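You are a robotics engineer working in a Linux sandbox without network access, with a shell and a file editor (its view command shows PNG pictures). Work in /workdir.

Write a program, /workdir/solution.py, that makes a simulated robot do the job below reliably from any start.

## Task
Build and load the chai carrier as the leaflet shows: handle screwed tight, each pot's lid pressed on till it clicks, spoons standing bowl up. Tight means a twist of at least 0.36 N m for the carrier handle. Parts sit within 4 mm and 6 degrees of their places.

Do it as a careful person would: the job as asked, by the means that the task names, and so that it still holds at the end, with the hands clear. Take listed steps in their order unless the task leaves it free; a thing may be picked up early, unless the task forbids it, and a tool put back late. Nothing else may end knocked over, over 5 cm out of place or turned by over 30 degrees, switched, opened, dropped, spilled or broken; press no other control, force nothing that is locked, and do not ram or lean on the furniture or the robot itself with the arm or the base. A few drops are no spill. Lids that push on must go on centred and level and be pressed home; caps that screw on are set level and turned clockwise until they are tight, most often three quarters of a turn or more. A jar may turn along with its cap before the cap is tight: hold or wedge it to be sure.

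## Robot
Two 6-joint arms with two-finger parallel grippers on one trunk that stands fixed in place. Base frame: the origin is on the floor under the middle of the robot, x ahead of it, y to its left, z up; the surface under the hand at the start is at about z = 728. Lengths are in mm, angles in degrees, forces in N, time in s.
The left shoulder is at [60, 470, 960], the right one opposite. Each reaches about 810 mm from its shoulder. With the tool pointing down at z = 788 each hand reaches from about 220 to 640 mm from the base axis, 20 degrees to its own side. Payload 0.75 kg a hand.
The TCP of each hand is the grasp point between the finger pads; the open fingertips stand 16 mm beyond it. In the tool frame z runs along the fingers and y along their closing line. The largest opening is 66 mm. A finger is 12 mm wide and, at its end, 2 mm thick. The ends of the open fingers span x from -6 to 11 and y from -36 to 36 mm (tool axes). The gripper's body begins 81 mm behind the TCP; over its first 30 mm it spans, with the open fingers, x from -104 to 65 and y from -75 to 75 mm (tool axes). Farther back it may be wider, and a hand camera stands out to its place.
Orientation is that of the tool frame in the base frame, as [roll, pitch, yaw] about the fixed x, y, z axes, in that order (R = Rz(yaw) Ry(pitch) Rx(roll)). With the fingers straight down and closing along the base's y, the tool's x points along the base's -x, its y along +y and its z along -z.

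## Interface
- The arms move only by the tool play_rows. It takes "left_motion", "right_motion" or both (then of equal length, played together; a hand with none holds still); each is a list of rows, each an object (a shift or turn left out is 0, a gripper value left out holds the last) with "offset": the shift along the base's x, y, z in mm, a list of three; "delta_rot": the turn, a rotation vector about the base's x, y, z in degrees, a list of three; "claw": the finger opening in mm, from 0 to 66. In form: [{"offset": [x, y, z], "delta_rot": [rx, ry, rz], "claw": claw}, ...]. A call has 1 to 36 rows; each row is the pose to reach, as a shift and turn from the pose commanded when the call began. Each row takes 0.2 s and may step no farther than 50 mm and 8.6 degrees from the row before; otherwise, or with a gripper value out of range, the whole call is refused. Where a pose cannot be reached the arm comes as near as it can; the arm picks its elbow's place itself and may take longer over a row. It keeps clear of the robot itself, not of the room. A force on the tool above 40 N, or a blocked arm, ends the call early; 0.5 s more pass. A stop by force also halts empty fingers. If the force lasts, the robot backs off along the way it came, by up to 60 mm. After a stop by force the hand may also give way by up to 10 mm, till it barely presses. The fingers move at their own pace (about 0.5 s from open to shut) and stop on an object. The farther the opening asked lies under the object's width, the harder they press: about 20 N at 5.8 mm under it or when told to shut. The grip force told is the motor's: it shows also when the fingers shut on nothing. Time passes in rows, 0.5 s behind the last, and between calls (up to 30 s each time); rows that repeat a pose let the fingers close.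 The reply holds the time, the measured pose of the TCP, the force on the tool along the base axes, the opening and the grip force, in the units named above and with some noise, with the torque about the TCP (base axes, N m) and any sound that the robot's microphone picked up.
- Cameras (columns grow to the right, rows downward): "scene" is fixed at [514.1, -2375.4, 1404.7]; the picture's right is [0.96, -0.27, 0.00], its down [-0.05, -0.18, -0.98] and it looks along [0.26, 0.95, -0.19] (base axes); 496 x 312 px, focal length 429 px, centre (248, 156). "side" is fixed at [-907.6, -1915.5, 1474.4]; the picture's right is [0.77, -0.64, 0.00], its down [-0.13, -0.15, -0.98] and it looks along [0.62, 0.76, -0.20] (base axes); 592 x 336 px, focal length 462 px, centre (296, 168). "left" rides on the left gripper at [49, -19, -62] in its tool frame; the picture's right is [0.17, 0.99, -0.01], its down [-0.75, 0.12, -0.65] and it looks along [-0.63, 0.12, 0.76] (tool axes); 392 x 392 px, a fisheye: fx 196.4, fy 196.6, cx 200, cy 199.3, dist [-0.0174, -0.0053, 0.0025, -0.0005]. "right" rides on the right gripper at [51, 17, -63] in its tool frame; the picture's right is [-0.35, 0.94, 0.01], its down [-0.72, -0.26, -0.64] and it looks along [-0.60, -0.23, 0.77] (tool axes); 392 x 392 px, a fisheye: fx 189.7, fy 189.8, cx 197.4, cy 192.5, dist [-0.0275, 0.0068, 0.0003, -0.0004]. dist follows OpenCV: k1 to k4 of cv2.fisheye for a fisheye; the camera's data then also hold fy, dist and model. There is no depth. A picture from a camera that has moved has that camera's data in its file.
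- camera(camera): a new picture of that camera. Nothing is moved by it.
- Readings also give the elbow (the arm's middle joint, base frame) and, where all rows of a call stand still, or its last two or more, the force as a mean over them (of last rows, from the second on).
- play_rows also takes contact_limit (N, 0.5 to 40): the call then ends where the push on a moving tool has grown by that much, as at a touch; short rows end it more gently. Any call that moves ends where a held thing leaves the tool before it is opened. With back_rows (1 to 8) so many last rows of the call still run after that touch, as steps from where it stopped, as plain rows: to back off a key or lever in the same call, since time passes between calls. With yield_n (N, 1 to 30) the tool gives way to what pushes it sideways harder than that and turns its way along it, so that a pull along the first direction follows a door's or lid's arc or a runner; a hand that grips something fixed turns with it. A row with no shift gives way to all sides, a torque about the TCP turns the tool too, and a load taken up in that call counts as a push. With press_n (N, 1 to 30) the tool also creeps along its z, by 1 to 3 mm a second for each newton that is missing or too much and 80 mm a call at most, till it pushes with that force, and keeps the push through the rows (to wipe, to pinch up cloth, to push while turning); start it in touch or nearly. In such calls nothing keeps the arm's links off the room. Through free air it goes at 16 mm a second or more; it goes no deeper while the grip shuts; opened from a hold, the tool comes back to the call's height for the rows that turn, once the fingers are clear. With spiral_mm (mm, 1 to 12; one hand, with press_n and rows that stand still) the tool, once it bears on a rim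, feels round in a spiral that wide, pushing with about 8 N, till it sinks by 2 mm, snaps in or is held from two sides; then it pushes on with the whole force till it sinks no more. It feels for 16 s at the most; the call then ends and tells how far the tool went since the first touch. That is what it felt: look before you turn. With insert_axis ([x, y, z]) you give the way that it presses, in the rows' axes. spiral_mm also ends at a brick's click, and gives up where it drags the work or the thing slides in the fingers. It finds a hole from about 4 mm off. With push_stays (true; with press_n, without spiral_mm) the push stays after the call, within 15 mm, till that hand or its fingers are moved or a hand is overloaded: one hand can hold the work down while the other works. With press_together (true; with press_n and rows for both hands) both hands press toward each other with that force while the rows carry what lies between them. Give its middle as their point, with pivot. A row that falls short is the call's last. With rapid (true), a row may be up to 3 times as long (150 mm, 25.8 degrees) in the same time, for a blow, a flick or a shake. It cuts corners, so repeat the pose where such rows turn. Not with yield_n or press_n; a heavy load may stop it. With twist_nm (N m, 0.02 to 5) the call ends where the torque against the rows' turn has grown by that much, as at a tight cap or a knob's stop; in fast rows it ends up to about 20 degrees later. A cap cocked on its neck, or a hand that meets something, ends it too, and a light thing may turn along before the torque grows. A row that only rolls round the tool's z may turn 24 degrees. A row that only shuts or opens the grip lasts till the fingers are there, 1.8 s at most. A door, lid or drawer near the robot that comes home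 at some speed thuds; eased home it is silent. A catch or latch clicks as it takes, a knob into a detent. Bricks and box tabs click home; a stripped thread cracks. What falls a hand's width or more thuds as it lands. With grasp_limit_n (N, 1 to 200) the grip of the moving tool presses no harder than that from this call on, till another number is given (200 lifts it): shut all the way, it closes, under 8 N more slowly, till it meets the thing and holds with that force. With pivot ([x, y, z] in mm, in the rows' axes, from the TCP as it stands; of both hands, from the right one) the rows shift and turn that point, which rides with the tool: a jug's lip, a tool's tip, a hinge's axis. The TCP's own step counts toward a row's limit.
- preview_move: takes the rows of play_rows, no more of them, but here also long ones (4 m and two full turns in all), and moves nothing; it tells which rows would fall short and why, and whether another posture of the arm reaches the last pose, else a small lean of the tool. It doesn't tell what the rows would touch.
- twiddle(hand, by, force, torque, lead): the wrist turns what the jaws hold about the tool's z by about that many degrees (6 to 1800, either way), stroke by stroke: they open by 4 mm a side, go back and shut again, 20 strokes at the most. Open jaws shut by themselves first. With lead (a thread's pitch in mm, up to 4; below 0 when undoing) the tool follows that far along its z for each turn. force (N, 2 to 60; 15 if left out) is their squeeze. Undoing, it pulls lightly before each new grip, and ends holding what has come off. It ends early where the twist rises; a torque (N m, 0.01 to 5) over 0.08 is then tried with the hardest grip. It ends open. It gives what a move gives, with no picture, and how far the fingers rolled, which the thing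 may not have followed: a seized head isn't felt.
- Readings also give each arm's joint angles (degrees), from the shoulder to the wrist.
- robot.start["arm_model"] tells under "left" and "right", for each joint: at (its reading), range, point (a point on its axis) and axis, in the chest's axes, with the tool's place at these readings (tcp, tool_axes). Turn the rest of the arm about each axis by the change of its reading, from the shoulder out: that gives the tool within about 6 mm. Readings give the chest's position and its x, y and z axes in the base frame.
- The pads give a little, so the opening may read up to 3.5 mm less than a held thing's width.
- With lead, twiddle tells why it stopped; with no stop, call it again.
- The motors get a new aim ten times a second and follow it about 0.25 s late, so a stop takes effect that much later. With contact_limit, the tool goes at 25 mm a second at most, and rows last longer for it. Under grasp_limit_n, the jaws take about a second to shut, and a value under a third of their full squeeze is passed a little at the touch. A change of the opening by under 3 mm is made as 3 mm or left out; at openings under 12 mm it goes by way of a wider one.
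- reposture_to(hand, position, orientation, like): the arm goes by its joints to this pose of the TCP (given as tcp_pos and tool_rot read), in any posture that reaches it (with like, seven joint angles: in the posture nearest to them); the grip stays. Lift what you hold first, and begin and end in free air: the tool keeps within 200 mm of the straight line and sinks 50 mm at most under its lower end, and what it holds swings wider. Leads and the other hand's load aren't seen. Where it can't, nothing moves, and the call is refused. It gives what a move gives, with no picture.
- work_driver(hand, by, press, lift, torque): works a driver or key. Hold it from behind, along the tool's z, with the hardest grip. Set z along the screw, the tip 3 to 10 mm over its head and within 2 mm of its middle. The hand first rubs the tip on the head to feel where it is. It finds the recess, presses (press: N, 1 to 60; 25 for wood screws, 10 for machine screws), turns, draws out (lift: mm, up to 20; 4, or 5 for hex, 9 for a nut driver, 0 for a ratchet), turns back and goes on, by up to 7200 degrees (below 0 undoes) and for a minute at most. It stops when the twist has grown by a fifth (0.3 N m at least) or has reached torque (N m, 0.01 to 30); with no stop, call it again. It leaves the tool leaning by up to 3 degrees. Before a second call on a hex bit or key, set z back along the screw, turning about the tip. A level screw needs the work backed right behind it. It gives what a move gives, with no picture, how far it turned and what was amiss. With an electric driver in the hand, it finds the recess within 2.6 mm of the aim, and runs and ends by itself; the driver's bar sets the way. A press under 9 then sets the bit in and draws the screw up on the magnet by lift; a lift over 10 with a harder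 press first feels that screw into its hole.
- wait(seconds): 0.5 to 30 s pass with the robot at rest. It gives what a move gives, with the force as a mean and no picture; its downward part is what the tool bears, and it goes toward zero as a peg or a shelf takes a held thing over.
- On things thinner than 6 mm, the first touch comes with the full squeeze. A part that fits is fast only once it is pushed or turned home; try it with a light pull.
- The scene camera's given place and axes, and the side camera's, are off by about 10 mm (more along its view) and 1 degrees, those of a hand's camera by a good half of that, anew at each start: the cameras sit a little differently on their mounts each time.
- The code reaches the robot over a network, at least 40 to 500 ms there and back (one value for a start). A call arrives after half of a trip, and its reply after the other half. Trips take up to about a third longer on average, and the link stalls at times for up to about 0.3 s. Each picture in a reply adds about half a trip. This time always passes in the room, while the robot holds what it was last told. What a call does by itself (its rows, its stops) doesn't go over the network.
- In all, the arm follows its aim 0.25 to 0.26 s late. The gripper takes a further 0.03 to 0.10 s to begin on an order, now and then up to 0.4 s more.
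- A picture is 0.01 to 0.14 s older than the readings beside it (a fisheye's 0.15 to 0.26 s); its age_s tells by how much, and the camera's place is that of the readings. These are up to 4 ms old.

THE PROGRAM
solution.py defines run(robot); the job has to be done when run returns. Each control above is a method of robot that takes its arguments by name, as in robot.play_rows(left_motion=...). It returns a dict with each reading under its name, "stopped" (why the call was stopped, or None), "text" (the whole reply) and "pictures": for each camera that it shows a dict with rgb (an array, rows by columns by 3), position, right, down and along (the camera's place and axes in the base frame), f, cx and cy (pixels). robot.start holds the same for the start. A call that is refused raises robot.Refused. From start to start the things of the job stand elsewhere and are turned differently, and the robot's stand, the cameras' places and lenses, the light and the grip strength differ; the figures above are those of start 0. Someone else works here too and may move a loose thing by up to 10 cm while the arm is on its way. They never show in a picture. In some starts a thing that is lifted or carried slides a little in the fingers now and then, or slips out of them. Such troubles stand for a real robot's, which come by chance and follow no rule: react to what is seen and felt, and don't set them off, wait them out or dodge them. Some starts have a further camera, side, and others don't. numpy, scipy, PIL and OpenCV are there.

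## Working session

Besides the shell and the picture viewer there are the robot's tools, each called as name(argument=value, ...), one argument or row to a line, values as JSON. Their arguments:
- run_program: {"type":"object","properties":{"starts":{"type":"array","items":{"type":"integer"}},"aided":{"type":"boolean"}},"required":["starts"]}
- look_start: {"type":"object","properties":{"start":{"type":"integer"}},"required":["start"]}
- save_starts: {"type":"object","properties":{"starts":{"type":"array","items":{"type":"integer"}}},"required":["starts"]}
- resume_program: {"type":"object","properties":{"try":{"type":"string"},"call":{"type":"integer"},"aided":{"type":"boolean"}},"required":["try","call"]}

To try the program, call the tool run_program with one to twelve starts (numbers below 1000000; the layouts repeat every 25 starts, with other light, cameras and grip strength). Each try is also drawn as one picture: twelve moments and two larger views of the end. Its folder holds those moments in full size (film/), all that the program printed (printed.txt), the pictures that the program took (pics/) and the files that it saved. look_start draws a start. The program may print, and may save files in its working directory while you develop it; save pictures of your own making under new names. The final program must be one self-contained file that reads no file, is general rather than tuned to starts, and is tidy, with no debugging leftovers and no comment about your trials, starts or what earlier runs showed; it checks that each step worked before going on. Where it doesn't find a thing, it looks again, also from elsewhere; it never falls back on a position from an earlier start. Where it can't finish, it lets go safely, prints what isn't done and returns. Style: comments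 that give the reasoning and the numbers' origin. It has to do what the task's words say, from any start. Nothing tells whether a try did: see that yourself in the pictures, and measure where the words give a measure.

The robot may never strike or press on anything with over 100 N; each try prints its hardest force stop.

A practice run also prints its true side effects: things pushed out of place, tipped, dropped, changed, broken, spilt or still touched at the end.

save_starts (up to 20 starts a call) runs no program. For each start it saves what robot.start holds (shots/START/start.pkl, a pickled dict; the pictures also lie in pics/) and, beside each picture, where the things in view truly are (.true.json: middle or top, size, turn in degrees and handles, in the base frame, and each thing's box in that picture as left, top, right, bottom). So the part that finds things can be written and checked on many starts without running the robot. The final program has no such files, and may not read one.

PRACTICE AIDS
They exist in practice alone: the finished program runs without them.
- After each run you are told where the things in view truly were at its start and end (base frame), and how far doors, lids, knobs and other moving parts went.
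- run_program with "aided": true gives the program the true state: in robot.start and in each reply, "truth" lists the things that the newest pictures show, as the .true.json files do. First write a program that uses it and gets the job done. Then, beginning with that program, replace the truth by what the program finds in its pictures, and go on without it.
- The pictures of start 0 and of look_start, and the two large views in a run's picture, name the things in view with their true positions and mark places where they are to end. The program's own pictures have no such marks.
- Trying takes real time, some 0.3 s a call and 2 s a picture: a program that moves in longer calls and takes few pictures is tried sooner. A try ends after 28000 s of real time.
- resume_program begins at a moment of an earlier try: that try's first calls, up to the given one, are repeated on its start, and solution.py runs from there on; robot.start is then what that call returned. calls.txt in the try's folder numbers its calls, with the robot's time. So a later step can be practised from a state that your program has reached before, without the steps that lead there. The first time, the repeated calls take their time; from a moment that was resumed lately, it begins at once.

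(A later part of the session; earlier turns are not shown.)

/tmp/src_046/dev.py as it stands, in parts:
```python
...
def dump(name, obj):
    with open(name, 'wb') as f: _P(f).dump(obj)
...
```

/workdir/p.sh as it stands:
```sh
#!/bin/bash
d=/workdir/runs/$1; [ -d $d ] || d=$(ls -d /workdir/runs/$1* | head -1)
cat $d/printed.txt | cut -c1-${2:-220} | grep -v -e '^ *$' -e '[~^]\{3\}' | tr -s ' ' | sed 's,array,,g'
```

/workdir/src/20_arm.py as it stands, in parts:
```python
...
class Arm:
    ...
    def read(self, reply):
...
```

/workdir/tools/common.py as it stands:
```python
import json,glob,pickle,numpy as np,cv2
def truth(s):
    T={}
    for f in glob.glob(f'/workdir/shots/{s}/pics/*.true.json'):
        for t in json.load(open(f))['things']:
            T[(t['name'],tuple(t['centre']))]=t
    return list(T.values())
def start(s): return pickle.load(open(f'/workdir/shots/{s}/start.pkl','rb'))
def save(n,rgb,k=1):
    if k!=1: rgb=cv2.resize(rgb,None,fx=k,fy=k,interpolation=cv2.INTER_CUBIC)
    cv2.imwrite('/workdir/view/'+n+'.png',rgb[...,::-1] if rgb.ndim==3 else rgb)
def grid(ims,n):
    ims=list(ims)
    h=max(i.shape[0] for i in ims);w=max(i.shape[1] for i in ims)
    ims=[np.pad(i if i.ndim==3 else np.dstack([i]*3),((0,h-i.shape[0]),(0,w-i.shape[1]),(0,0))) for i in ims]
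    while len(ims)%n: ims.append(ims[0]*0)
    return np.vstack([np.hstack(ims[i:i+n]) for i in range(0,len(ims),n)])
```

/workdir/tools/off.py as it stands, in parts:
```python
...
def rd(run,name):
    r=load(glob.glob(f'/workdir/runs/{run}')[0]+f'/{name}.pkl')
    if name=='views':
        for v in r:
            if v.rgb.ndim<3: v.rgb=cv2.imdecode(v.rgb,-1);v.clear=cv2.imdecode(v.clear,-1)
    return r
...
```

```bash
cd /workdir && cat src/80_job.py
```

```text
# --------------------------------------------------------------------------------------
# The job.
# --------------------------------------------------------------------------------------
CARRIER_BODY = box((-165, 165), (-77, 77), (0, PLATE_SEAT))


def apart(a, b):
    return norm((origin(a) - origin(b))[:2])


def sink_plate(room, arm, target):
    """Lower the plate over the stud and then the pins; tells whether it got there. Where it
    lands on them it is stirred, aimed 5 mm deeper, which makes some 2 N. A harder push tips it
    in the fingers while the hand sinks on, so only the camera can tell how far it has got."""
    plate = arm.held
    for height in (60, 36, 36, 36):
        room.travel(arm, arm.solve(shift(height * Z) @ target @ inv(arm.in_hand))[0])
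        check_hold(room, arm)
        if height < 40 and lean(plate.pose) < 3:
            break
    hand = inv(level(plate.pose, origin(plate.pose)[2])) @ arm.pose  # a slight sag is left as it is
    arm.settle(shift(32 * Z) @ target @ hand, within=0.6)
    circles = [shift(radius * heading(np.arange(0, 361, 40))) for radius in (1, 1.6, 2.2, 3)]
    turns = [turn(2, angle * np.array([0.5, 1, 0, -0.5, -1])) for angle in (0.6, 1.2, 2)]
    for top, stirs in ((STUD_TOP, circles), (PIN_TOP, turns)):
        landed = top + 3 - PLATE_SEAT  # the plate is 3 mm thick
        goal = shift((landed - 5) * Z) @ target
        for stir in (*stirs, None):
            arm.move(shift(-1.5 * Z) @ goal @ hand, step=2.5)
            check_hold(room, arm)
            note('SINK', landed, (origin(arm.pose) - origin(target @ hand)), untwist(inv(target) @ plate.pose), rel('ring plate'))  #DEV
            if (origin(plate.pose) - origin(target))[2] < landed - 2:
                break
            if stir is None or lean(plate.pose) > 10:
                arm.move(shift(36 * Z) @ target @ hand, step=5)
                return False
            arm.follow(arm.solve(goal @ stir @ hand)[0])
    arm.move(target @ hand, step=2.5)
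    return True


def lift_plate(room, plan, sagging):
    """Lift the plate till its lowest edge is clear of the rest. One that is to sag is held
    lightly meanwhile, so that it does so now, with that edge on the rest, and not on the way."""
    arm, plate, loosest = plan.arm, plan.thing, 20
    grasp(room, plan)
    for _ in range(10):
        if apply(plate.pose, plate.shape.corners)[:, 2].min() < room.table + PLATE_REST + 8:
            arm.move(shift(25 * Z) @ arm.pose, step=5, grasp_limit_n=20 if sagging else 200)
        elif sagging and lean(arm.in_hand) > 180 - 34 and loosest > 8:
            loosest -= 4
            arm.grip(0, grasp_limit_n=loosest)
        else:
            break
        check_hold(room, arm)
    arm.grip(0, grasp_limit_n=200)


def fit_plate(room):
    """The held plate hides the base, so the empty hand goes there first to measure it. From
    then on the other hand's camera tells by how much the base has moved."""
    base, plate = room.one("base"), room.one("plate")
    seats = shift(PLATE_SEAT * Z) @ HALF_TURN
    sagging = min(arm.strength() for arm in room.arms) < FIRM_GRIP
    plan = Plan(room, plate, base.pose @ seats, grips=SAGGING_GRIPS if sagging else None)
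    arm, views = plan.arm, []
    find_carrier(room, arm.partner)
    watched = base.pose
    get_ready(room, plan)
    for rise in (85, 35):
        room.travel(arm, room.raised(arm, arm.solve(plan.target @ plan.end_grip)[0], rise)[-1])
        views.append(arm.look())
    if not locate_carrier(room, views, STUD_TOP * Z):
        raise Trouble("the base is not where it was")
    correction = base.pose @ inv(watched)
    note('correction', sagging, untwist(inv(watched) @ base.pose))  #DEV
    lift_plate(room, plan, sagging)
    aside = arm.q
    for aim in AIMS:
        room.travel(arm, aside)
        find_carrier(room, arm.partner)
        room.park(arm.partner)
        note('watched', untwist(inv(watched) @ base.pose), tsay('base'))  #DEV
        move_carrier(room, correction @ (base.pose if apart(base.pose, watched) > 1.5 else watched))
        target = best_place(room, arm, base.pose @ seats)
        if sink_plate(room, arm, shift(aim) @ target):
            break
    else:
        raise Trouble("the plate does not go over the stud and the pins")
    release(arm)
    found = refit(Thing("plate", target), [arm.look()], slack=(6, 6, 6, 4, 4, 4), reaches=(10, 8, 6, 4, 3, 2))
    plate.pose, off = found.pose, untwist(inv(target) @ found.pose)
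    note('INSPECT plate', found.merit, off, rel('ring plate'))  #DEV
    if found.merit < 1 or abs(off[2]) > 4.5 or norm(off[3:5]) > 2.5:  # on one pin it would lean by 3 degrees
        raise Trouble("the plate does not lie flat on the sleeve")
    plate.seat = inv(base.pose) @ target
    move_carrier(room, level(plate.pose @ inv(plate.seat), origin(base.pose)[2]))


def straight_way(start, goal, step):
    return np.array([between(start, goal, part) for part in np.linspace(0, 1, int(apart(start, goal) / step) + 2)])


def tow_way(room, goal):
    """Poses by which the carrier slides to about the goal, keeping as far as it can from
    what stands beside its way. Found stage by stage on a lattice."""
    line = straight_way(room.one("base").pose, goal, 8)
    side, yaw = combos(np.arange(-60, 61, 4), np.arange(-22.5, 23, 1.5))
    poses = line[:, None] @ shift(np.outer(side, X)) @ turn(2, yaw)
    others = room.obstacles(room.carrier() + room.all("rest"))
    gaps = np.array([clearance(row, [CARRIER_BODY], others) for row in poses])
    costs = np.exp(-gaps / 4) + 0.01 * ((side / 30)**2 + (yaw / 10)**2)

    def excess(arm, points, reach):
        return np.maximum(norm((points - origin(arm.shoulder))[..., :2]) - reach, 0)

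    # In the end, one hand has to stand upright over the stud, and one that reaches the spoons
    # has to get round behind the handle. The reaches follow from the arm's links.
    ends, spoons = poses[-1], room.one("block").middle
    costs[-1] = 4 * costs[-1] + 0.1 * np.min([excess(arm, origin(ends), 555) for arm in room.arms], 0) + 0.02 * np.min(
        [excess(arm, spoons, 740) + excess(arm, origin(ends @ shift([-150 * arm.sign, 58, 0])), 530) for arm in room.arms], 0)
    steps = cdist(*[np.c_[side / 4, yaw / 1.5]] * 2)
    steps = np.where(steps < 1.5, 0.004 * steps, np.inf)
    total, came = np.where((side == 0) & (yaw == 0), 0, np.inf), []
    for cost in costs[1:]:
        came.append((total + steps).argmin(1))
        total = (total + steps).min(1) + cost
    way = [total.argmin()]
    for before in came[::-1]:
        way.insert(0, before[way[0]])
    note('tow gap', gaps[np.arange(len(way)), way].min())  #DEV
    return poses[np.arange(len(way)), way]


def slide_carrier(room, arm, way, hand):
    """Take the hand along with the carrier, keeping its pose in the carrier's axes."""
    q, ok = arm.solve(way @ hand)
    if not ok.all():
        raise Trouble("the carrier's way is out of reach")
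    arm.follow(q[1:])
    arm.follow([2 * q[-1] - arm.q])  # the soft arm lags under the drag: go on by as much
    note('towed', untwist(inv(arm.true_pose(q[-1])) @ arm.pose), tsay('base'), tsay('handle'))  #DEV
    arm.follow([arm.q])
    move_carrier(room, level(arm.pose @ inv(hand), room.table))


def rest_spots(room, stations, spots=None):
    """Where the plate's rest may go, on the given spots or anywhere free, and what will be in
    the way when it is taken from there: the carrier at the stations, with its handle and with
    the glasses, or with the pots too if the glasses are in by now."""
    rest, filled = room.one("rest"), BIG_HOLES[:6 if room.loose("glass") else 8]
    load = np.vstack([SHAPES["base"].spheres, SHAPES["plate"].spheres + [0, 0, PLATE_SEAT, 0],
                      rod(40 * Z, 150 * Z, 6, 10), spheres(ring(172 * Z, 32, 16)[:, :3], 10)]
                     + [rod(hole + 30 * Z, hole + 80 * Z, 33, 15) for hole in filled])
    later = np.vstack([room.obstacles(room.carrier() + [rest])]
                      + [spheres(apply(pose, load[:, :3]), load[:, 3]) for pose in stations])
    if spots is None:
        spots = free_spots(room, rest, later, 4)
    if not len(spots):
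        raise Trouble("there is no free spot for the rest")
    return (spots[:, None] @ HALF_TURN).reshape(-1, 4, 4), later


def move_rest(room, stations, spots=None, needed=True):
    spots, later = rest_spots(room, stations, spots)
    plan = Plan(room, room.one("rest"), spots, later=later)
    if needed or plan.cost < np.inf:
        pick(room, plan)
        put_down(room, plan.arm, plan.target)


def tow_plan(room, arm, way):
    plate = room.one("plate")
    others = room.obstacles(room.carrier() + room.all("rest"))
    return Plan(room, plate, way[-1:] @ plate.seat, [arm], others, grips=WEB_GRIPS)


def tow(room, arm, way):
    """Pull the carrier along by its plate. Should the fingers lose it, they take it anew,
    since half way the carrier leaves no spot for the rest in the other hand."""
    base, goal = room.one("base"), way[-1]
    for _ in range(3):
        try:
            grasp(room, tow_plan(room, arm, way))
            slide_carrier(room, arm, way, inv(way[0]) @ arm.pose)
        except Trouble as trouble:
            print(f"While pulling the carrier: {trouble}.")
            room.failed.append(arm.pose)
        release(arm, 20)
        if not locate_carrier(room, [arm.look()]):
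            find_carrier(room, arm)
        if apart(base.pose, goal) < 25:
            return
        way = tow_way(room, goal)
    raise Trouble("the carrier does not come along")


def bring_near(room):
    """The base stands too far off for an upright hand, so it takes the place of the rest: one
    hand holds the rest up while the other pulls the carrier by its plate."""
    base = room.one("base")
    if not room.homes:
        room.wanted["rest"] = 1
        take_stock(room, [view for arm in room.arms for view in room.look_at(arm, room.centre)], patch(room.centre, 200))
        room.homes = {name: level(room.one(name).pose, room.table) for name in ("rest", "base")}
    near, far = room.homes["rest"], room.homes["base"]
    # Nearer than x = 358, a hand would not fit between the carrier and the robot's deck.
    goal = between(near, far, max(358 - origin(near)[0], 0) / (origin(far) - origin(near))[0])
    rest, way = room.one("rest"), tow_way(room, goal)
    if apart(way[0], way[-1]) < 25:
        return
    spots, later = rest_spots(room, way[-1:])
    lift = min((Plan(room, rest, spots, [arm], later) for arm in room.arms),
               key=lambda plan: plan.cost + tow_plan(room, plan.arm.partner, way).cost)
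    pick(room, lift)
    room.park(lift.arm)
    tow(room, lift.arm.partner, way)
    room.park(lift.arm.partner)
    spots, later = rest_spots(room, [base.pose])
    put_down(room, lift.arm, best_place(room, lift.arm, np.vstack([spots, [lift.target]]), later))


def pushing_hands(plate, best):
    """Poses of the shut fingers in touch with the plate's near edge: at the best spot along
    it, or else at those where the load leaves most room."""
    hands = Grips(*[([x, -84, -11], np.arange(20, 161, 10), TILTS[1:9], 16, 0, 0, abs(x - best) / 15)
                    for x in (best, 0, -85, 85)])
    for _ in range(4):
        gaps = clearance(hands.poses, finger_pieces(0), rod([-120, -74, -2], [120, -74, -2], 0, 2))
        hands.poses = shift(np.outer(gaps, Y)) @ hands.poses
    hands.poses = inv(plate.seat) @ shift(PLATE_SEAT * Z) @ hands.poses  # the plate may lie either way round
    return hands


def push_toward(room, home):
    """Push the carrier on by 50 mm at most, along a line through its middle. A line that passes
    beside the middle steers it, as if its friction acted 130 mm out."""
    base, plate = room.one("base"), room.one("plate")
    x, y, _, _, _, yaw = untwist(inv(base.pose) @ home)
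    slant = np.clip(x / max(y, 25), -0.35, 0.35)  # more, and the fingers would slide along the edge
    way = base.pose @ shift(np.outer(np.linspace(-12, np.clip(y - 4, 25, 50), 9), [slant, 1, 0]))
    hands = pushing_hands(plate, -74 * slant + np.clip(130**2 * np.radians(yaw) / max(y, 80), -70, 70))
    plan = Plan(room, plate, way[-1:] @ plate.seat, later=room.obstacles(room.carrier()), grips=hands)
    note('PUSH', plan.arm.side, plan.cost, x, y, yaw, 180 - lean(plan.grip), bearing(axis_of(plan.grip)), origin(plan.grip))  #DEV
    if plan.cost == np.inf:
        raise Trouble("no hand can get at the carrier's edge")
    arm, hand = plan.arm, plate.seat @ plan.grip
    room.park(arm.partner)
    arm.grip(0)
    room.travel(arm, arm.solve(shift(30 * Z) @ way[0] @ hand)[0])
    arm.settle(way[0] @ hand, within=2.5, tries=2)
    slide_carrier(room, arm, way, hand)
    arm.move(base.pose @ shift([0, -25, 25]) @ hand, step=10)
    find_carrier(room)


def clear_way(room, needed=True):
    """Take the rest out of the carrier's way home. This is tried as soon as the glasses have
    left room for it, since pots are handed from arm to arm on that ground."""
    base, rest = room.one("base"), room.one("rest")
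    way = straight_way(base.pose, room.homes["base"], 40)
    if clearance(way, [CARRIER_BODY], rest.spheres()).min() < 0:
        move_rest(room, [*(way @ shift(12 * X)), *(way @ shift(-12 * X)), base.pose @ shift(-50 * Y)], needed=needed)


def put_back(room):
    """Push the carrier home, since a grip on the handle might work it loose; then bring the
    rest home. The task allows 50 mm, of which half is left for errors."""
    base, rest, homes = room.one("base"), room.one("rest"), room.homes
    for _ in range(10):
        _, y, _, _, _, yaw = untwist(inv(base.pose) @ homes["base"])
        if y < (18 if abs(yaw) < 15 else -5):  # one that is askew may go a little beyond
            break
        clear_way(room)
        push_toward(room, homes["base"])
    if apart(base.pose, homes["base"]) > 40:
        raise Trouble("the carrier has not got back to its place")
    if apart(rest.pose, homes["rest"]) > 30:
        spots = homes["rest"] @ shift(box((0, -15, 15), (0, -15, 15), [0]))
        gaps = clearance(spots, rest.shape.pieces, room.obstacles([rest]))
        move_rest(room, [base.pose], spots[:1] if gaps[0] > 20 else spots[gaps >= min(gaps.max(), 6)])


# The task asks for 0.36 N m. The wrist's own friction reads as 0.1 more, and a margin is added.
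TIGHT = 0.62
PITCH = 1.25  # an M8 thread


def turn_bar(arm):
    """One stroke clockwise, a call at a time since a thread comes tight within a few degrees.
    Gives the twist at its end."""
    arm.follow([arm.q], effort=pushing(arm, -3 * Z))
    twist_felt = 0.0
    while twist_felt < TIGHT and arm.q[5] < 156:
        arm.play([arm.command @ turn(2, min(16 if twist_felt < 0.2 else 2.5, 160 - arm.q[5]))])
        twist_felt = arm.reply[arm.side + "_torque"][2]
        if twist_felt > .17: note('twist', arm.q[5], *feel(arm), tsay('handle'), tsay('base'))  #DEV
    arm.follow([arm.q - 0.5 * np.eye(6)[5]])
    return twist_felt


def on_bar(arm, handle):
    """The upright grip on the handle's bar that leaves the wrist most room to turn it."""
    grips = [frame(apply(handle.pose, (BAR_HEIGHT + 3) * Z), -Z, way * axis_of(handle.pose, 0)) for way in (1, -1)]
    q, ok = arm.solve(np.array(grips))
    return grips[np.where(ok & (q[:, 5] > -160), q[:, 5], np.inf).argmin()]


def stand_handle(room, handle, height, along):
    """Note how high the handle stands on the stud, and which way its bar points."""
    base = room.one("base")
    handle.seat = shift(height * Z) @ turn(2, bearing(along) - bearing(axis_of(base.pose, 0)))
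    handle.pose = base.pose @ handle.seat


def find_bar(room, arm, handle):
    """Look how the handle stands on the stud; it may have turned any way."""
    views, height = [arm.look()], origin(handle.seat)[2]
    found = max((refit(Thing("handle", handle.pose @ turn(2, yaw)), views, slack=(5, 5, 3, 1, 1, 12))
                 for yaw in range(0, 180, 9)), key=lambda found: found.merit)
    note('bar', found.merit, apply(inv(room.one("base").pose), origin(found.pose)), bearing(axis_of(found.pose, 0)), tsay('handle'))  #DEV
    record('seen', views[0].index, 'handle', found.pose)  #DEV
    if found.merit < 1:
        if height > PLATE_SEAT:  # it has not been turned yet, so it may have toppled
            handle.seat, room.in_work = None, handle
        raise Trouble("the handle is not seen on the stud")
    stand_handle(room, handle, height, axis_of(found.pose, 0))
    handle.pose = found.pose


def screw_on_handle(room):
    """One hand holds the carrier by its plate while the other turns the bar from above."""
    insert(room, "handle", THREAD_START * Z)
    handle, plate = room.one("handle"), room.one("plate")
    arm = room.nearest_arm(handle.middle)
    holder = arm.partner
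    room.fixtures.append(rod(apply(handle.pose, 270 * Z), apply(handle.pose, 370 * Z), 130, 30))  # the turning hand
    plan = Plan(room, plate, plate.pose[None], [holder], grips=WEB_GRIPS)
    room.fixtures.pop()
    grasp(room, plan)
    arm.grip(44)
    room.travel(arm, arm.solve(shift(BACK * Z) @ on_bar(arm, handle))[0])
    find_bar(room, arm, handle)
    goal = on_bar(arm, handle)
    room.travel(arm, arm.solve(shift(BACK * Z) @ goal)[0])
    for _ in range(14):  # half a turn each; the thread is about four turns long
        arm.move(goal, step=10)
        arm.settle(goal, within=1.2, tries=2)
        if not 13 < arm.grip(0) < 23:
            raise Trouble("the fingers missed the handle's bar")
        begin = arm.q[5]
        tight = turn_bar(arm) >= TIGHT
        note('stroke', arm.q[5], origin(arm.pose) - origin(goal), *feel(arm), tsay('handle'), tsay('base'))  #DEV
        goal = goal @ turn(2, arm.q[5] - begin) @ shift((arm.q[5] - begin) / 360 * PITCH * Z)
        stand_handle(room, handle, PLATE_SEAT, axis_of(goal, 0))
        arm.grip(44)
        arm.move(shift(32 * Z) @ goal, step=12)
        if tight:
            break
        arm.follow(np.linspace(arm.q, arm.q - 180 * np.eye(6)[5], 24))
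        goal = goal @ turn(2, 180)
    release(holder, 20)
    move_carrier(room, plate.pose @ inv(plate.seat))
    if not tight:
        raise Trouble("the handle turns but does not come tight")


# The leaflet's steps. Far holes are filled before near ones, which would be in the hand's way.
POTS = (("white", 40), ("green", -40))
STEPS = [
    ("the sleeve on the stud", insert, "sleeve", TRAY_FLOOR * Z),
    ("the ring plate on the base", fit_plate),
    ("the carrier within reach", bring_near),
    ("the handle screwed on tight", screw_on_handle),
    *[(f"glass {i + 1} in its hole", insert, "glass", spot)
      for i, spot in enumerate(box((50, -50, -128), (40, -40), [TRAY_FLOOR]))],
    ("the plate's rest out of the way", clear_way, False),
    *[(f"the {colour} pot in its hole", insert, colour + " pot", [128, y, TRAY_FLOOR]) for colour, y in POTS],
    *[(f"the {colour} lid pressed on", insert, colour + " lid", [128, y, 66]) for colour, y in POTS],
    *[(f"the {which} spoon in its hole", insert, "spoon", [0, y, SPOON_SEAT]) for which, y in (("far", 58), ("near", -58))],
    ("the carrier and the plate's rest back in their places", put_back),
]
```

```bash
cd /workdir && sed -n 1,135p src/35_shapes.py; ./p.sh 050_start183 | sed -n '/CHECKPOINT 3/,$p' | cut -c1-190 | head -60
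```

```text
# --------------------------------------------------------------------------------------
# The parts. All sizes were measured in close pictures of the hand cameras.
# --------------------------------------------------------------------------------------
def spheres(points, radius):
    return np.c_[points, np.broadcast_to(radius, len(points))]


def rod(a, b, radius, spacing):
    return spheres(np.linspace(a, b, int(norm(np.subtract(b, a)) / spacing) + 2), radius)


@functools.lru_cache(maxsize=200)
def hull_faces(corners):
    return np.unique(ConvexHull(np.reshape(corners, (-1, 3))).equations.round(4), axis=0)


def faces_of(piece):
    return hull_faces(tuple(piece.ravel().tolist()))


def lathe(*sections):
    """Cones on the z axis from (bottom, top, radius) or (bottom, top, radius, top radius)."""
    return [(s[0] * Z, s[1] * Z, s[2], s[-1]) for s in sections]


class Shape:
    """A solid of cones, boxes and ovals in its own axes, with z = 0 at its foot. It gives
    its outline for the cameras, convex pieces for when it is carried, and spheres for when
    it is in the way."""

    def __init__(self, cones=(), boxes=(), ovals=(), lines=(), spacing=4.0, see_through=False):
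        self.cones, self.ovals, self.spacing, self.see_through = cones, ovals, spacing, see_through
        self.pieces, lines, balls = [], list(lines), []
        ends = [(*point, radius) for a, b, ra, rb in cones for point, radius in ((a, ra), (b, rb))]
        for a, b, ra, rb in cones:
            rims = [(frame(point, b - a, Y), radius) for point, radius in ((a, ra), (b, rb))]
            self.pieces.append(np.vstack([placed(at, ring(0, r, 14))[:, :3] for at, r in rims]))
            for at, r in rims:
                balls += [spheres(placed(at, ring(0, k * r, int(k * r * 0.7) + 3))[:, :3], 0.3) for k in (1, 0.6)]
                if not see_through and ends.count((*origin(at), r)) == 1:  # not a smooth joint
                    lines.append(placed(at, ring(0, r, int(5 * r / spacing) + 6)))
            part = np.linspace(0, 1, int(norm(b - a) / 8) + 3)[1:-1]
            balls.append(spheres(a + np.outer(part, b - a), np.minimum(
                ra + part * (rb - ra), np.minimum(part, 1 - part) * norm(b - a))))
        for xs, ys, zs in boxes:
            corners = box(xs, ys, zs)
            self.pieces.append(corners)
            lines += [edge(a, b, int(norm(b - a) / spacing / 2) + 1)
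                      for i, a in enumerate(corners) for b in corners[:i] if np.sum(a != b) == 1]
            balls.append(spheres(box(*[np.linspace(hi, lo, int((hi - lo) / spacing / 2.7) + 1)
                                       for lo, hi in (xs, ys, zs)]), 0.3))
        for centre, radii in ovals:
            self.pieces.append(centre + radii * unit(box(*[(-1, 0, 1)] * 3)))
            balls.append(spheres(self.pieces[-1], 0.5))
        self.lines, self.spheres = np.vstack(lines), np.vstack(balls)
        self.faces = [faces_of(piece) for piece in self.pieces]
        self.corners = np.vstack(self.pieces)
        self.middle = (self.corners.min(0) + self.corners.max(0)) / 2
        self.size = norm(self.corners - self.middle).max()

    def outline(self, eye):
        """The edges and contours that can be seen from a point."""
        lines = [self.lines]
        for a, b, ra, rb in self.cones:
            at = frame(a, b - a, eye - a)
            away, _, height = apply(inv(at), eye)
            facing = (ra + (rb - ra) * height / norm(b - a)) / away
            if abs(facing) < 0.95:
                for out in heading(np.degrees(np.arccos(facing)) * np.array([1, -1])) @ at[:3, :3].T:
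                    lines.append(edge(a + ra * out, b + rb * out, int(norm(b - a) / self.spacing) + 2))
        for centre, radii in self.ovals:
            circle = placed(frame(0 * Z, (eye - centre) / radii, X + Y + Z), ring(0, 1, 30))
            lines.append(np.c_[centre + circle[:, :3] * radii, unit(circle[:, 3:6] * radii), circle[:, 6]])
        lines = np.vstack(lines)
        return lines[~self.hides(lines[:, :3] + 0.3 * unit(eye - lines[:, :3]), eye, -0.1)]

    def hides(self, points, eye, margin):
        """Which of the points lie behind this solid, grown by a margin."""
        hidden = np.zeros(len(points), bool)
        for faces in [] if self.see_through else self.faces:
            near = points @ faces[:, :3].T + faces[:, 3] - margin
            fall = near - (faces[:, :3] @ eye + faces[:, 3] - margin) + 1e-9
            enters = np.where(fall > 0, near / fall, 0).max(1).clip(0)
            hidden |= enters < np.where(fall < 0, near / fall, 1).min(1).clip(max=1)
        return hidden


# The ring plate and the base have x along their length; the plate has z = 0 on its top.
BIG_HOLES = box((-128, -50, 50, 128), (40, -40), [0])
PIN_HOLES = box((-89, 89), [0], [0])
SPOON_HOLES = box([0], (58, -58), [0])
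HOLE_RADIUS = 25.7
PLATE_OUTLINE = np.vstack([ring(c, HOLE_RADIUS, 28) for c in BIG_HOLES]
                          + [ring(c, 3.9, 8) for c in (*PIN_HOLES, 0 * Z)]
                          + [ring(c, 3.4, 8) for c in SPOON_HOLES] + [rectangle(162.2, 74.2, 0)])
# Heights above the table: the plate's top on its wooden rest, and the parts of the carrier.
PLATE_REST, TRAY_FLOOR, PLATE_SEAT, PIN_TOP, STUD_TOP = 19.0, 4.0, 41.0, 48.0, 56.0
LEANING = turn(0, -20)  # a leaflet
BAR_HEIGHT = 131.2  # the axis of the handle's wooden bar above its socket's mouth


class Perforated(Shape):
    """The ring plate: thin, and things show through its holes."""

    def outline(self, eye):
        away = norm(PLATE_OUTLINE[:, :3] - eye)
        return PLATE_OUTLINE[away < max(10 * eye[2], away.min() + 15)]  # seen edge on, its holes would fit any line

    def hides(self, points, eye, margin):
        crossing = points + (eye - points) * (points[:, 2:] / (points[:, 2:] - eye[2] + 1e-9))
        return ((points[:, 2] * eye[2] < -np.abs(eye[2])) & np.all(np.abs(crossing) < [163, 75, 1], 1)
                & (cdist(crossing, BIG_HOLES).min(1) > HOLE_RADIUS - margin))


SHAPES = {
    "plate": Perforated(boxes=[((-162, 162), (-74, 74), (-3, 0))]),
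    "base": Shape(lathe((TRAY_FLOOR, STUD_TOP - 0.5, 3.8))
                  + [(at + a, at + b, ra, rb) for at in PIN_HOLES
                     for a, b, ra, rb in lathe((TRAY_FLOOR, 38, 7), (38, PIN_TOP, 3))]
                  + [(at + TRAY_FLOOR * Z, at + 19 * Z, 8.5, 8.5) for at in SPOON_HOLES],
                  boxes=[((-165, 165), (-77, 77), (0, 10))]),
    "sleeve": Shape(lathe((0, 34, 11)), lines=[ring(34 * Z, 4.6, 10)], spacing=3),
    "handle": Shape(lathe((0, 17.5, 12.9), (17.5, 25.5, 12.8, 5), (25.5, BAR_HEIGHT - 9, 5))
                    + [(x0 * X + BAR_HEIGHT * Z, x1 * X + BAR_HEIGHT * Z, r0, r1)
                       for x0, x1, r0, r1 in ((-39.6, 0, 8, 10.8), (0, 39.6, 10.8, 8))]),
    "glass": Shape(lathe((0, 85, 21, 28.5)), spacing=9, see_through=True,
                   lines=[ring(85 * Z, 27.7, 44, RIDGE), ring(7 * Z, 20, 16, RIDGE), ring(1 * Z, 20, 20, RIDGE)]),
    "pot": Shape(lathe((1, 69.3, 24.3)), lines=[ring(69.3 * Z, 22.3, 30)]),
    "lid": Shape(lathe((0, 11, 28), (11, 22, 6), (22, 27, 8))),
    "spoon": Shape(lathe((0, 86, 2.55)), ovals=[(102 * Z, np.array([12, 3.5, 18]))],
                   lines=[ring(0, 2.55, 40)]),  # its tip is small, but counts much
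    # Not parts of the carrier: the plate's rest, and the block that the spoons stand in.
    "rest": Shape(boxes=[((-95, -83), (-69, 69), (0, 16)), ((83, 95), (-69, 69), (0, 16)),
                         ((-84, 84), (-6, 6), (0, 6))]),
    "block": Shape(boxes=[((-40, 40), (-22, 22), (6, 36)), ((-100, 40), (-30, 30), (0, 6))], spacing=3),
[221/65] CHECKPOINT 3 clock 431.1
[221/65] PLAN handle right True 4.83 21.14 70.0 [ 0. 10.3 63.1] [364. -72.4 778.1]
[226/66] seen handle 1.6 [ 1.1 0.3 -0.7 0.6 -0.3 -0.1]
[230/66] at [-0.1 -0.5 1. 0.3 -0. -0.3]
[231/66] width 9.0 [-1. -0.5 1.1 0.2 -0.1 -0.3]
[233/67] hold handle 0.69 73 [ 3.8 -2.2 13.4 0.1 -5.1 -1.3] 9.0
[237/68] hold handle 0.61 81 [-1.7 0.3 2.9 -0.4 12.3 -0.2] 9.2
[237/68] carrier 0.79 66 [-0.8 -0.4 0.7 -0. 0. -0.1]
[243/69] hold handle 0.49 83 [-1.2 -0. 1.2 -0. 0.6 -0.5] 9.2
[243/69] carrier 0.79 128 [ 0.9 -0.3 0.9 -0.1 0.1 0.1]
[246/69] over [0.2 0.5 2.5]
[247/69] enter 1.0 [-0.9 0.6 -9.3] [-6.1 -4.6 5.1]
[249/70] carrier 0.82 152 [ 0.4 0.3 1.3 -0.1 0.1 0. ]
[249/70] down True [ 0.7 0.1 -6. ] [(([15.6, -4.2]), 41.0, 13)]
[250/70] !!MOVED carrier handle [360.0, -81.0, 845.0] [428.0, -11.0, 769.0] 98 hands [496, 129]
[251/70] !!MOVED carrier handle [428.0, -11.0, 769.0] [432.0, -14.0, 760.0] 99 hands [503, 180]
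[252/71] carrier 0.37 209 [ 9.2 -8.7 -7.1 0. -0.3 0.2]
[252/71] INSPECT handle 0.49 0.84 0.82 [ 0.4 0.9 -0.3] 5.89 []
Trouble with the handle screwed on tight: the handle does not sit in its place.
[259/74] TROUBLE Trouble at screw_on_handle>insert>inspect
[265/75] carrier 0.28 301 [-1.6 1.2 0.6 -0. 0.1 -0.4]
[275/80] looked again [('glass', ([508.2, 175.9, 771.8]), 11), ('glass', ([470.6, 269.2, 771.4]), 11), ('glass', ([650.2, 238.8, 772.3]), 12), ('green lid', ([ 708.3, -328.5, 742.1]), 12), (
[275/80] PLAN handle left True 0.58 13.87 21.0 [ 0.9 0. 135.8] [363.6 -72.9 777.1]
[279/81] seen handle 0.52 [-1. -3.1 0.6 -0.9 0. 3.8]
Trouble with the handle screwed on tight: the handle is not where it should be.
[279/81] TROUBLE Trouble at screw_on_handle>insert>fetch>pick>grasp>look_closely
[284/82] carrier 0.28 311 [-1.6 1.1 1.5 0. 0.2 -0.5]
[333/105] looked again [('glass', ([508.2, 176.1, 771.9]), 11), ('glass', ([470.4, 269.4, 771.8]), 11), ('glass', ([650.6, 238.6, 772.1]), 13), ('green lid', ([ 708.7, -328.2, 741.5]), 11), 
[333/105] PLAN handle left True inf 131.61 35.0 [-0. -3.7 71.6] [363.6 -72.9 777.1]
Trouble with the handle screwed on tight: no hand can get at the handle.
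[333/105] TROUBLE Trouble at screw_on_handle>insert>fetch>pick>grasp>get_ready
[338/106] carrier 0.28 312 [-1.7 1.7 0.6 0. 0.1 -0.6]
[385/128] looked again [('green lid', ([ 709. , -328.6, 741. ]), 12), ('white pot', ([ 689.4, -419.8, 762.3]), 11), ('glass', ([508. , 175.8, 771.5]), 11), ('glass', ([650.3, 238.6, 771.8]),
[385/128] PLAN handle left True inf 36.64 35.0 [-0. -3.7 71.6] [363.6 -72.9 777.1]
Trouble with the handle screwed on tight: no hand can get at the handle.
[385/128] TROUBLE Trouble at screw_on_handle>insert>fetch>pick>grasp>get_ready
[390/129] carrier 0.27 311 [-2. 1.9 0.1 0. 0. -0.5]
[443/152] looked again [('white pot', ([ 690.2, -419.9, 762.3]), 11), ('glass', ([651.4, 238.6, 771.4]), 13), ('glass', ([508.3, 175.9, 771.6]), 11), ('glass', ([470.6, 269.3, 771.8]), 11), 
Trouble with the handle screwed on tight: no loose handle is to be seen.
[443/152] TROUBLE Trouble at screw_on_handle>insert>choose
[446/152] PLAN rest right True 3.57 12.03 12.0 [ 89. -23.4 19.3] [ 529.2 -354.4 729.8]
[450/153] seen rest 2.19 [-0.8 0.9 -0.4 -0. 0. 0.2]
[455/153] at [ 0.9 0.2 1.9 -0.1 0.2 -0.1]
[456/153] width 10.8 [ 0.7 -0.6 1.6 -0. 0.2 -0.3]
[458/154] hold rest 0.9 50 [-0.7 -0.1 1.3 -0.2 -2.1 -0.4] 10.8
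[461/155] hold rest 0.86 49 [-0.5 0.2 0. -0.2 -0.5 -0.3] 10.8
[463/155] put [-0.8 0.7 -1.2]
[466/156] seen rest 1.99 [-1.5 0.5 -0.2 0. -0. 0.4]
[466/156] PUSH right 0.37 -6.53 183.52 -6.95 7.0 -70.0 [ 8.7 82.1 5.2]
[472/156] towed [ 3.1 1.6 -0. -0.1 0.4 -0.1] [([411.0, -55.0, 759.0], -81.0, 0)] [([481.0, -3.0, 761.0], 168.0, 99)]
[476/157] carrier 0.31 327 [-3.1 -0.3 -4.6 -0.1 -0. -3. ]
[480/159] PUSH right 0.23 -3.85 137.23 -7.09 7.0 -40.0 [13.6 82.9 5.2]
[485/159] towed [-0.7 3.3 0.6 -0.3 -0.3 -0.3] [([460.0, -47.0, 759.0], -83.0, 0)] [([533.0, 2.0, 761.0], 165.0, 99)]
[489/160] carrier 0.3 368 [ 3.9 2.5 -0.2 -0. -0.1 6.6]
[493/162] PUSH right 0.22 1.14 89.26 -7.28 7.0 -40.0 [25.4 82.9 5.2]
[498/162] towed [-0.2 -1.9 0.3 -0.1 -0.1 -0.4] [([510.0, -46.0, 759.0], -86.0, 0)] [([585.0, -1.0, 761.0], 162.0, 99)]
[502/163] carrier 0.31 369 [10.8 0.8 -4.4 0. 0. 3.1]
[506/165] PUSH right 0.34 0.4 37.47 -7.72 14.0 -50.0 [28.3 83.3 5.1]
[511/165] towed [-2.7 1.2 -1.6 -0.1 -0.6 -0.4] [([538.0, -45.0, 759.0], -92.0, 0)] [([617.0, -7.0, 760.0], 158.0, 99)]
[515/166] carrier 0.28 373 [14.7 -8.4 1.1 -0. -0.1 -3.3]
```

```bash
cd /workdir/tools && ls -d ../runs/0[345]* | sed 's/.*runs\///' | tr '\n' ' '; cat > x.py <<'E'
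from off import *
import os,pickle
B=[]
for d in sorted(glob.glob('/workdir/runs/0[345]*')):
    run=d.split('/')[-1]
    if not os.path.exists(d+'/rec.pkl'): continue
    if 'hold handle' not in open(d+'/printed.txt').read(): continue
    try:
        R=[(r[0],*r[3]) for r in rd(run,'rec')];V=rd(run,'views')
    except Exception as e: print(run,'x',e);continue
    P=[r for r in R if r[0]=='prior' and r[2]=='handle'];H=[r for r in R if r[0]=='hold' and r[2]=='handle']
    for p,h in zip(P,H):
        v=V[p[1]];t=[t for t in v.truth if t['name'].endswith('handle')]
        b=[t for t in v.truth if t['name'].endswith('base')]
        B.append((run,p[1],v,p[3],h[3],t,b))
print(len(B))
dump('/tmp/hb.pkl',B)
print(B[-1][5])
E
time python3 x.py
```

```text
030_start1 031_start1 032_start1 033_start1 034_start1 035_start1 036_start1 037_start0 037_start2 037_start3 038_start0 038_start3 038_start4 038_start5 038_start6 038_start9 039_start10 039_start13 039_start20 039_start23 039_start7 039_start8 040_start0 040_start12 040_start13 040_start14 040_start21 040_start24 040_start7 040_start8 041_start0 041_start12 041_start13 041_start26 041_start28 041_start38 041_start40 041_start41 045_start0 045_start12 045_start28 045_start31 045_start32 045_start35 045_start44 045_start63 046_start0 046_start151 046_start152 046_start153 046_start154 046_start170 047_start156 047_start157 047_start159 047_start161 047_start162 047_start63 048_start159 048_start164 048_start165 048_start166 048_start167 048_start168 048_start169 048_start63 049_start166 049_start167 049_start171 049_start172 049_start174 049_start177 049_start188 049_start193 050_start175 050_start176 050_start178 050_start179 050_start180 050_start181 050_start182 050_start183 050_start184 050_start185 050_start186 050_start187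 139
[{'name': 'carrier handle', 'centre': [363.0, -7.0, 865.0], 'size': [80.0, 26.0, 142.0], 'yaw': -134.0, 'tilt': 1, 'foot_top_z': [793.0, 936.0]}]
real	0m26.257s
user	0m25.002s
sys	0m1.258s
```

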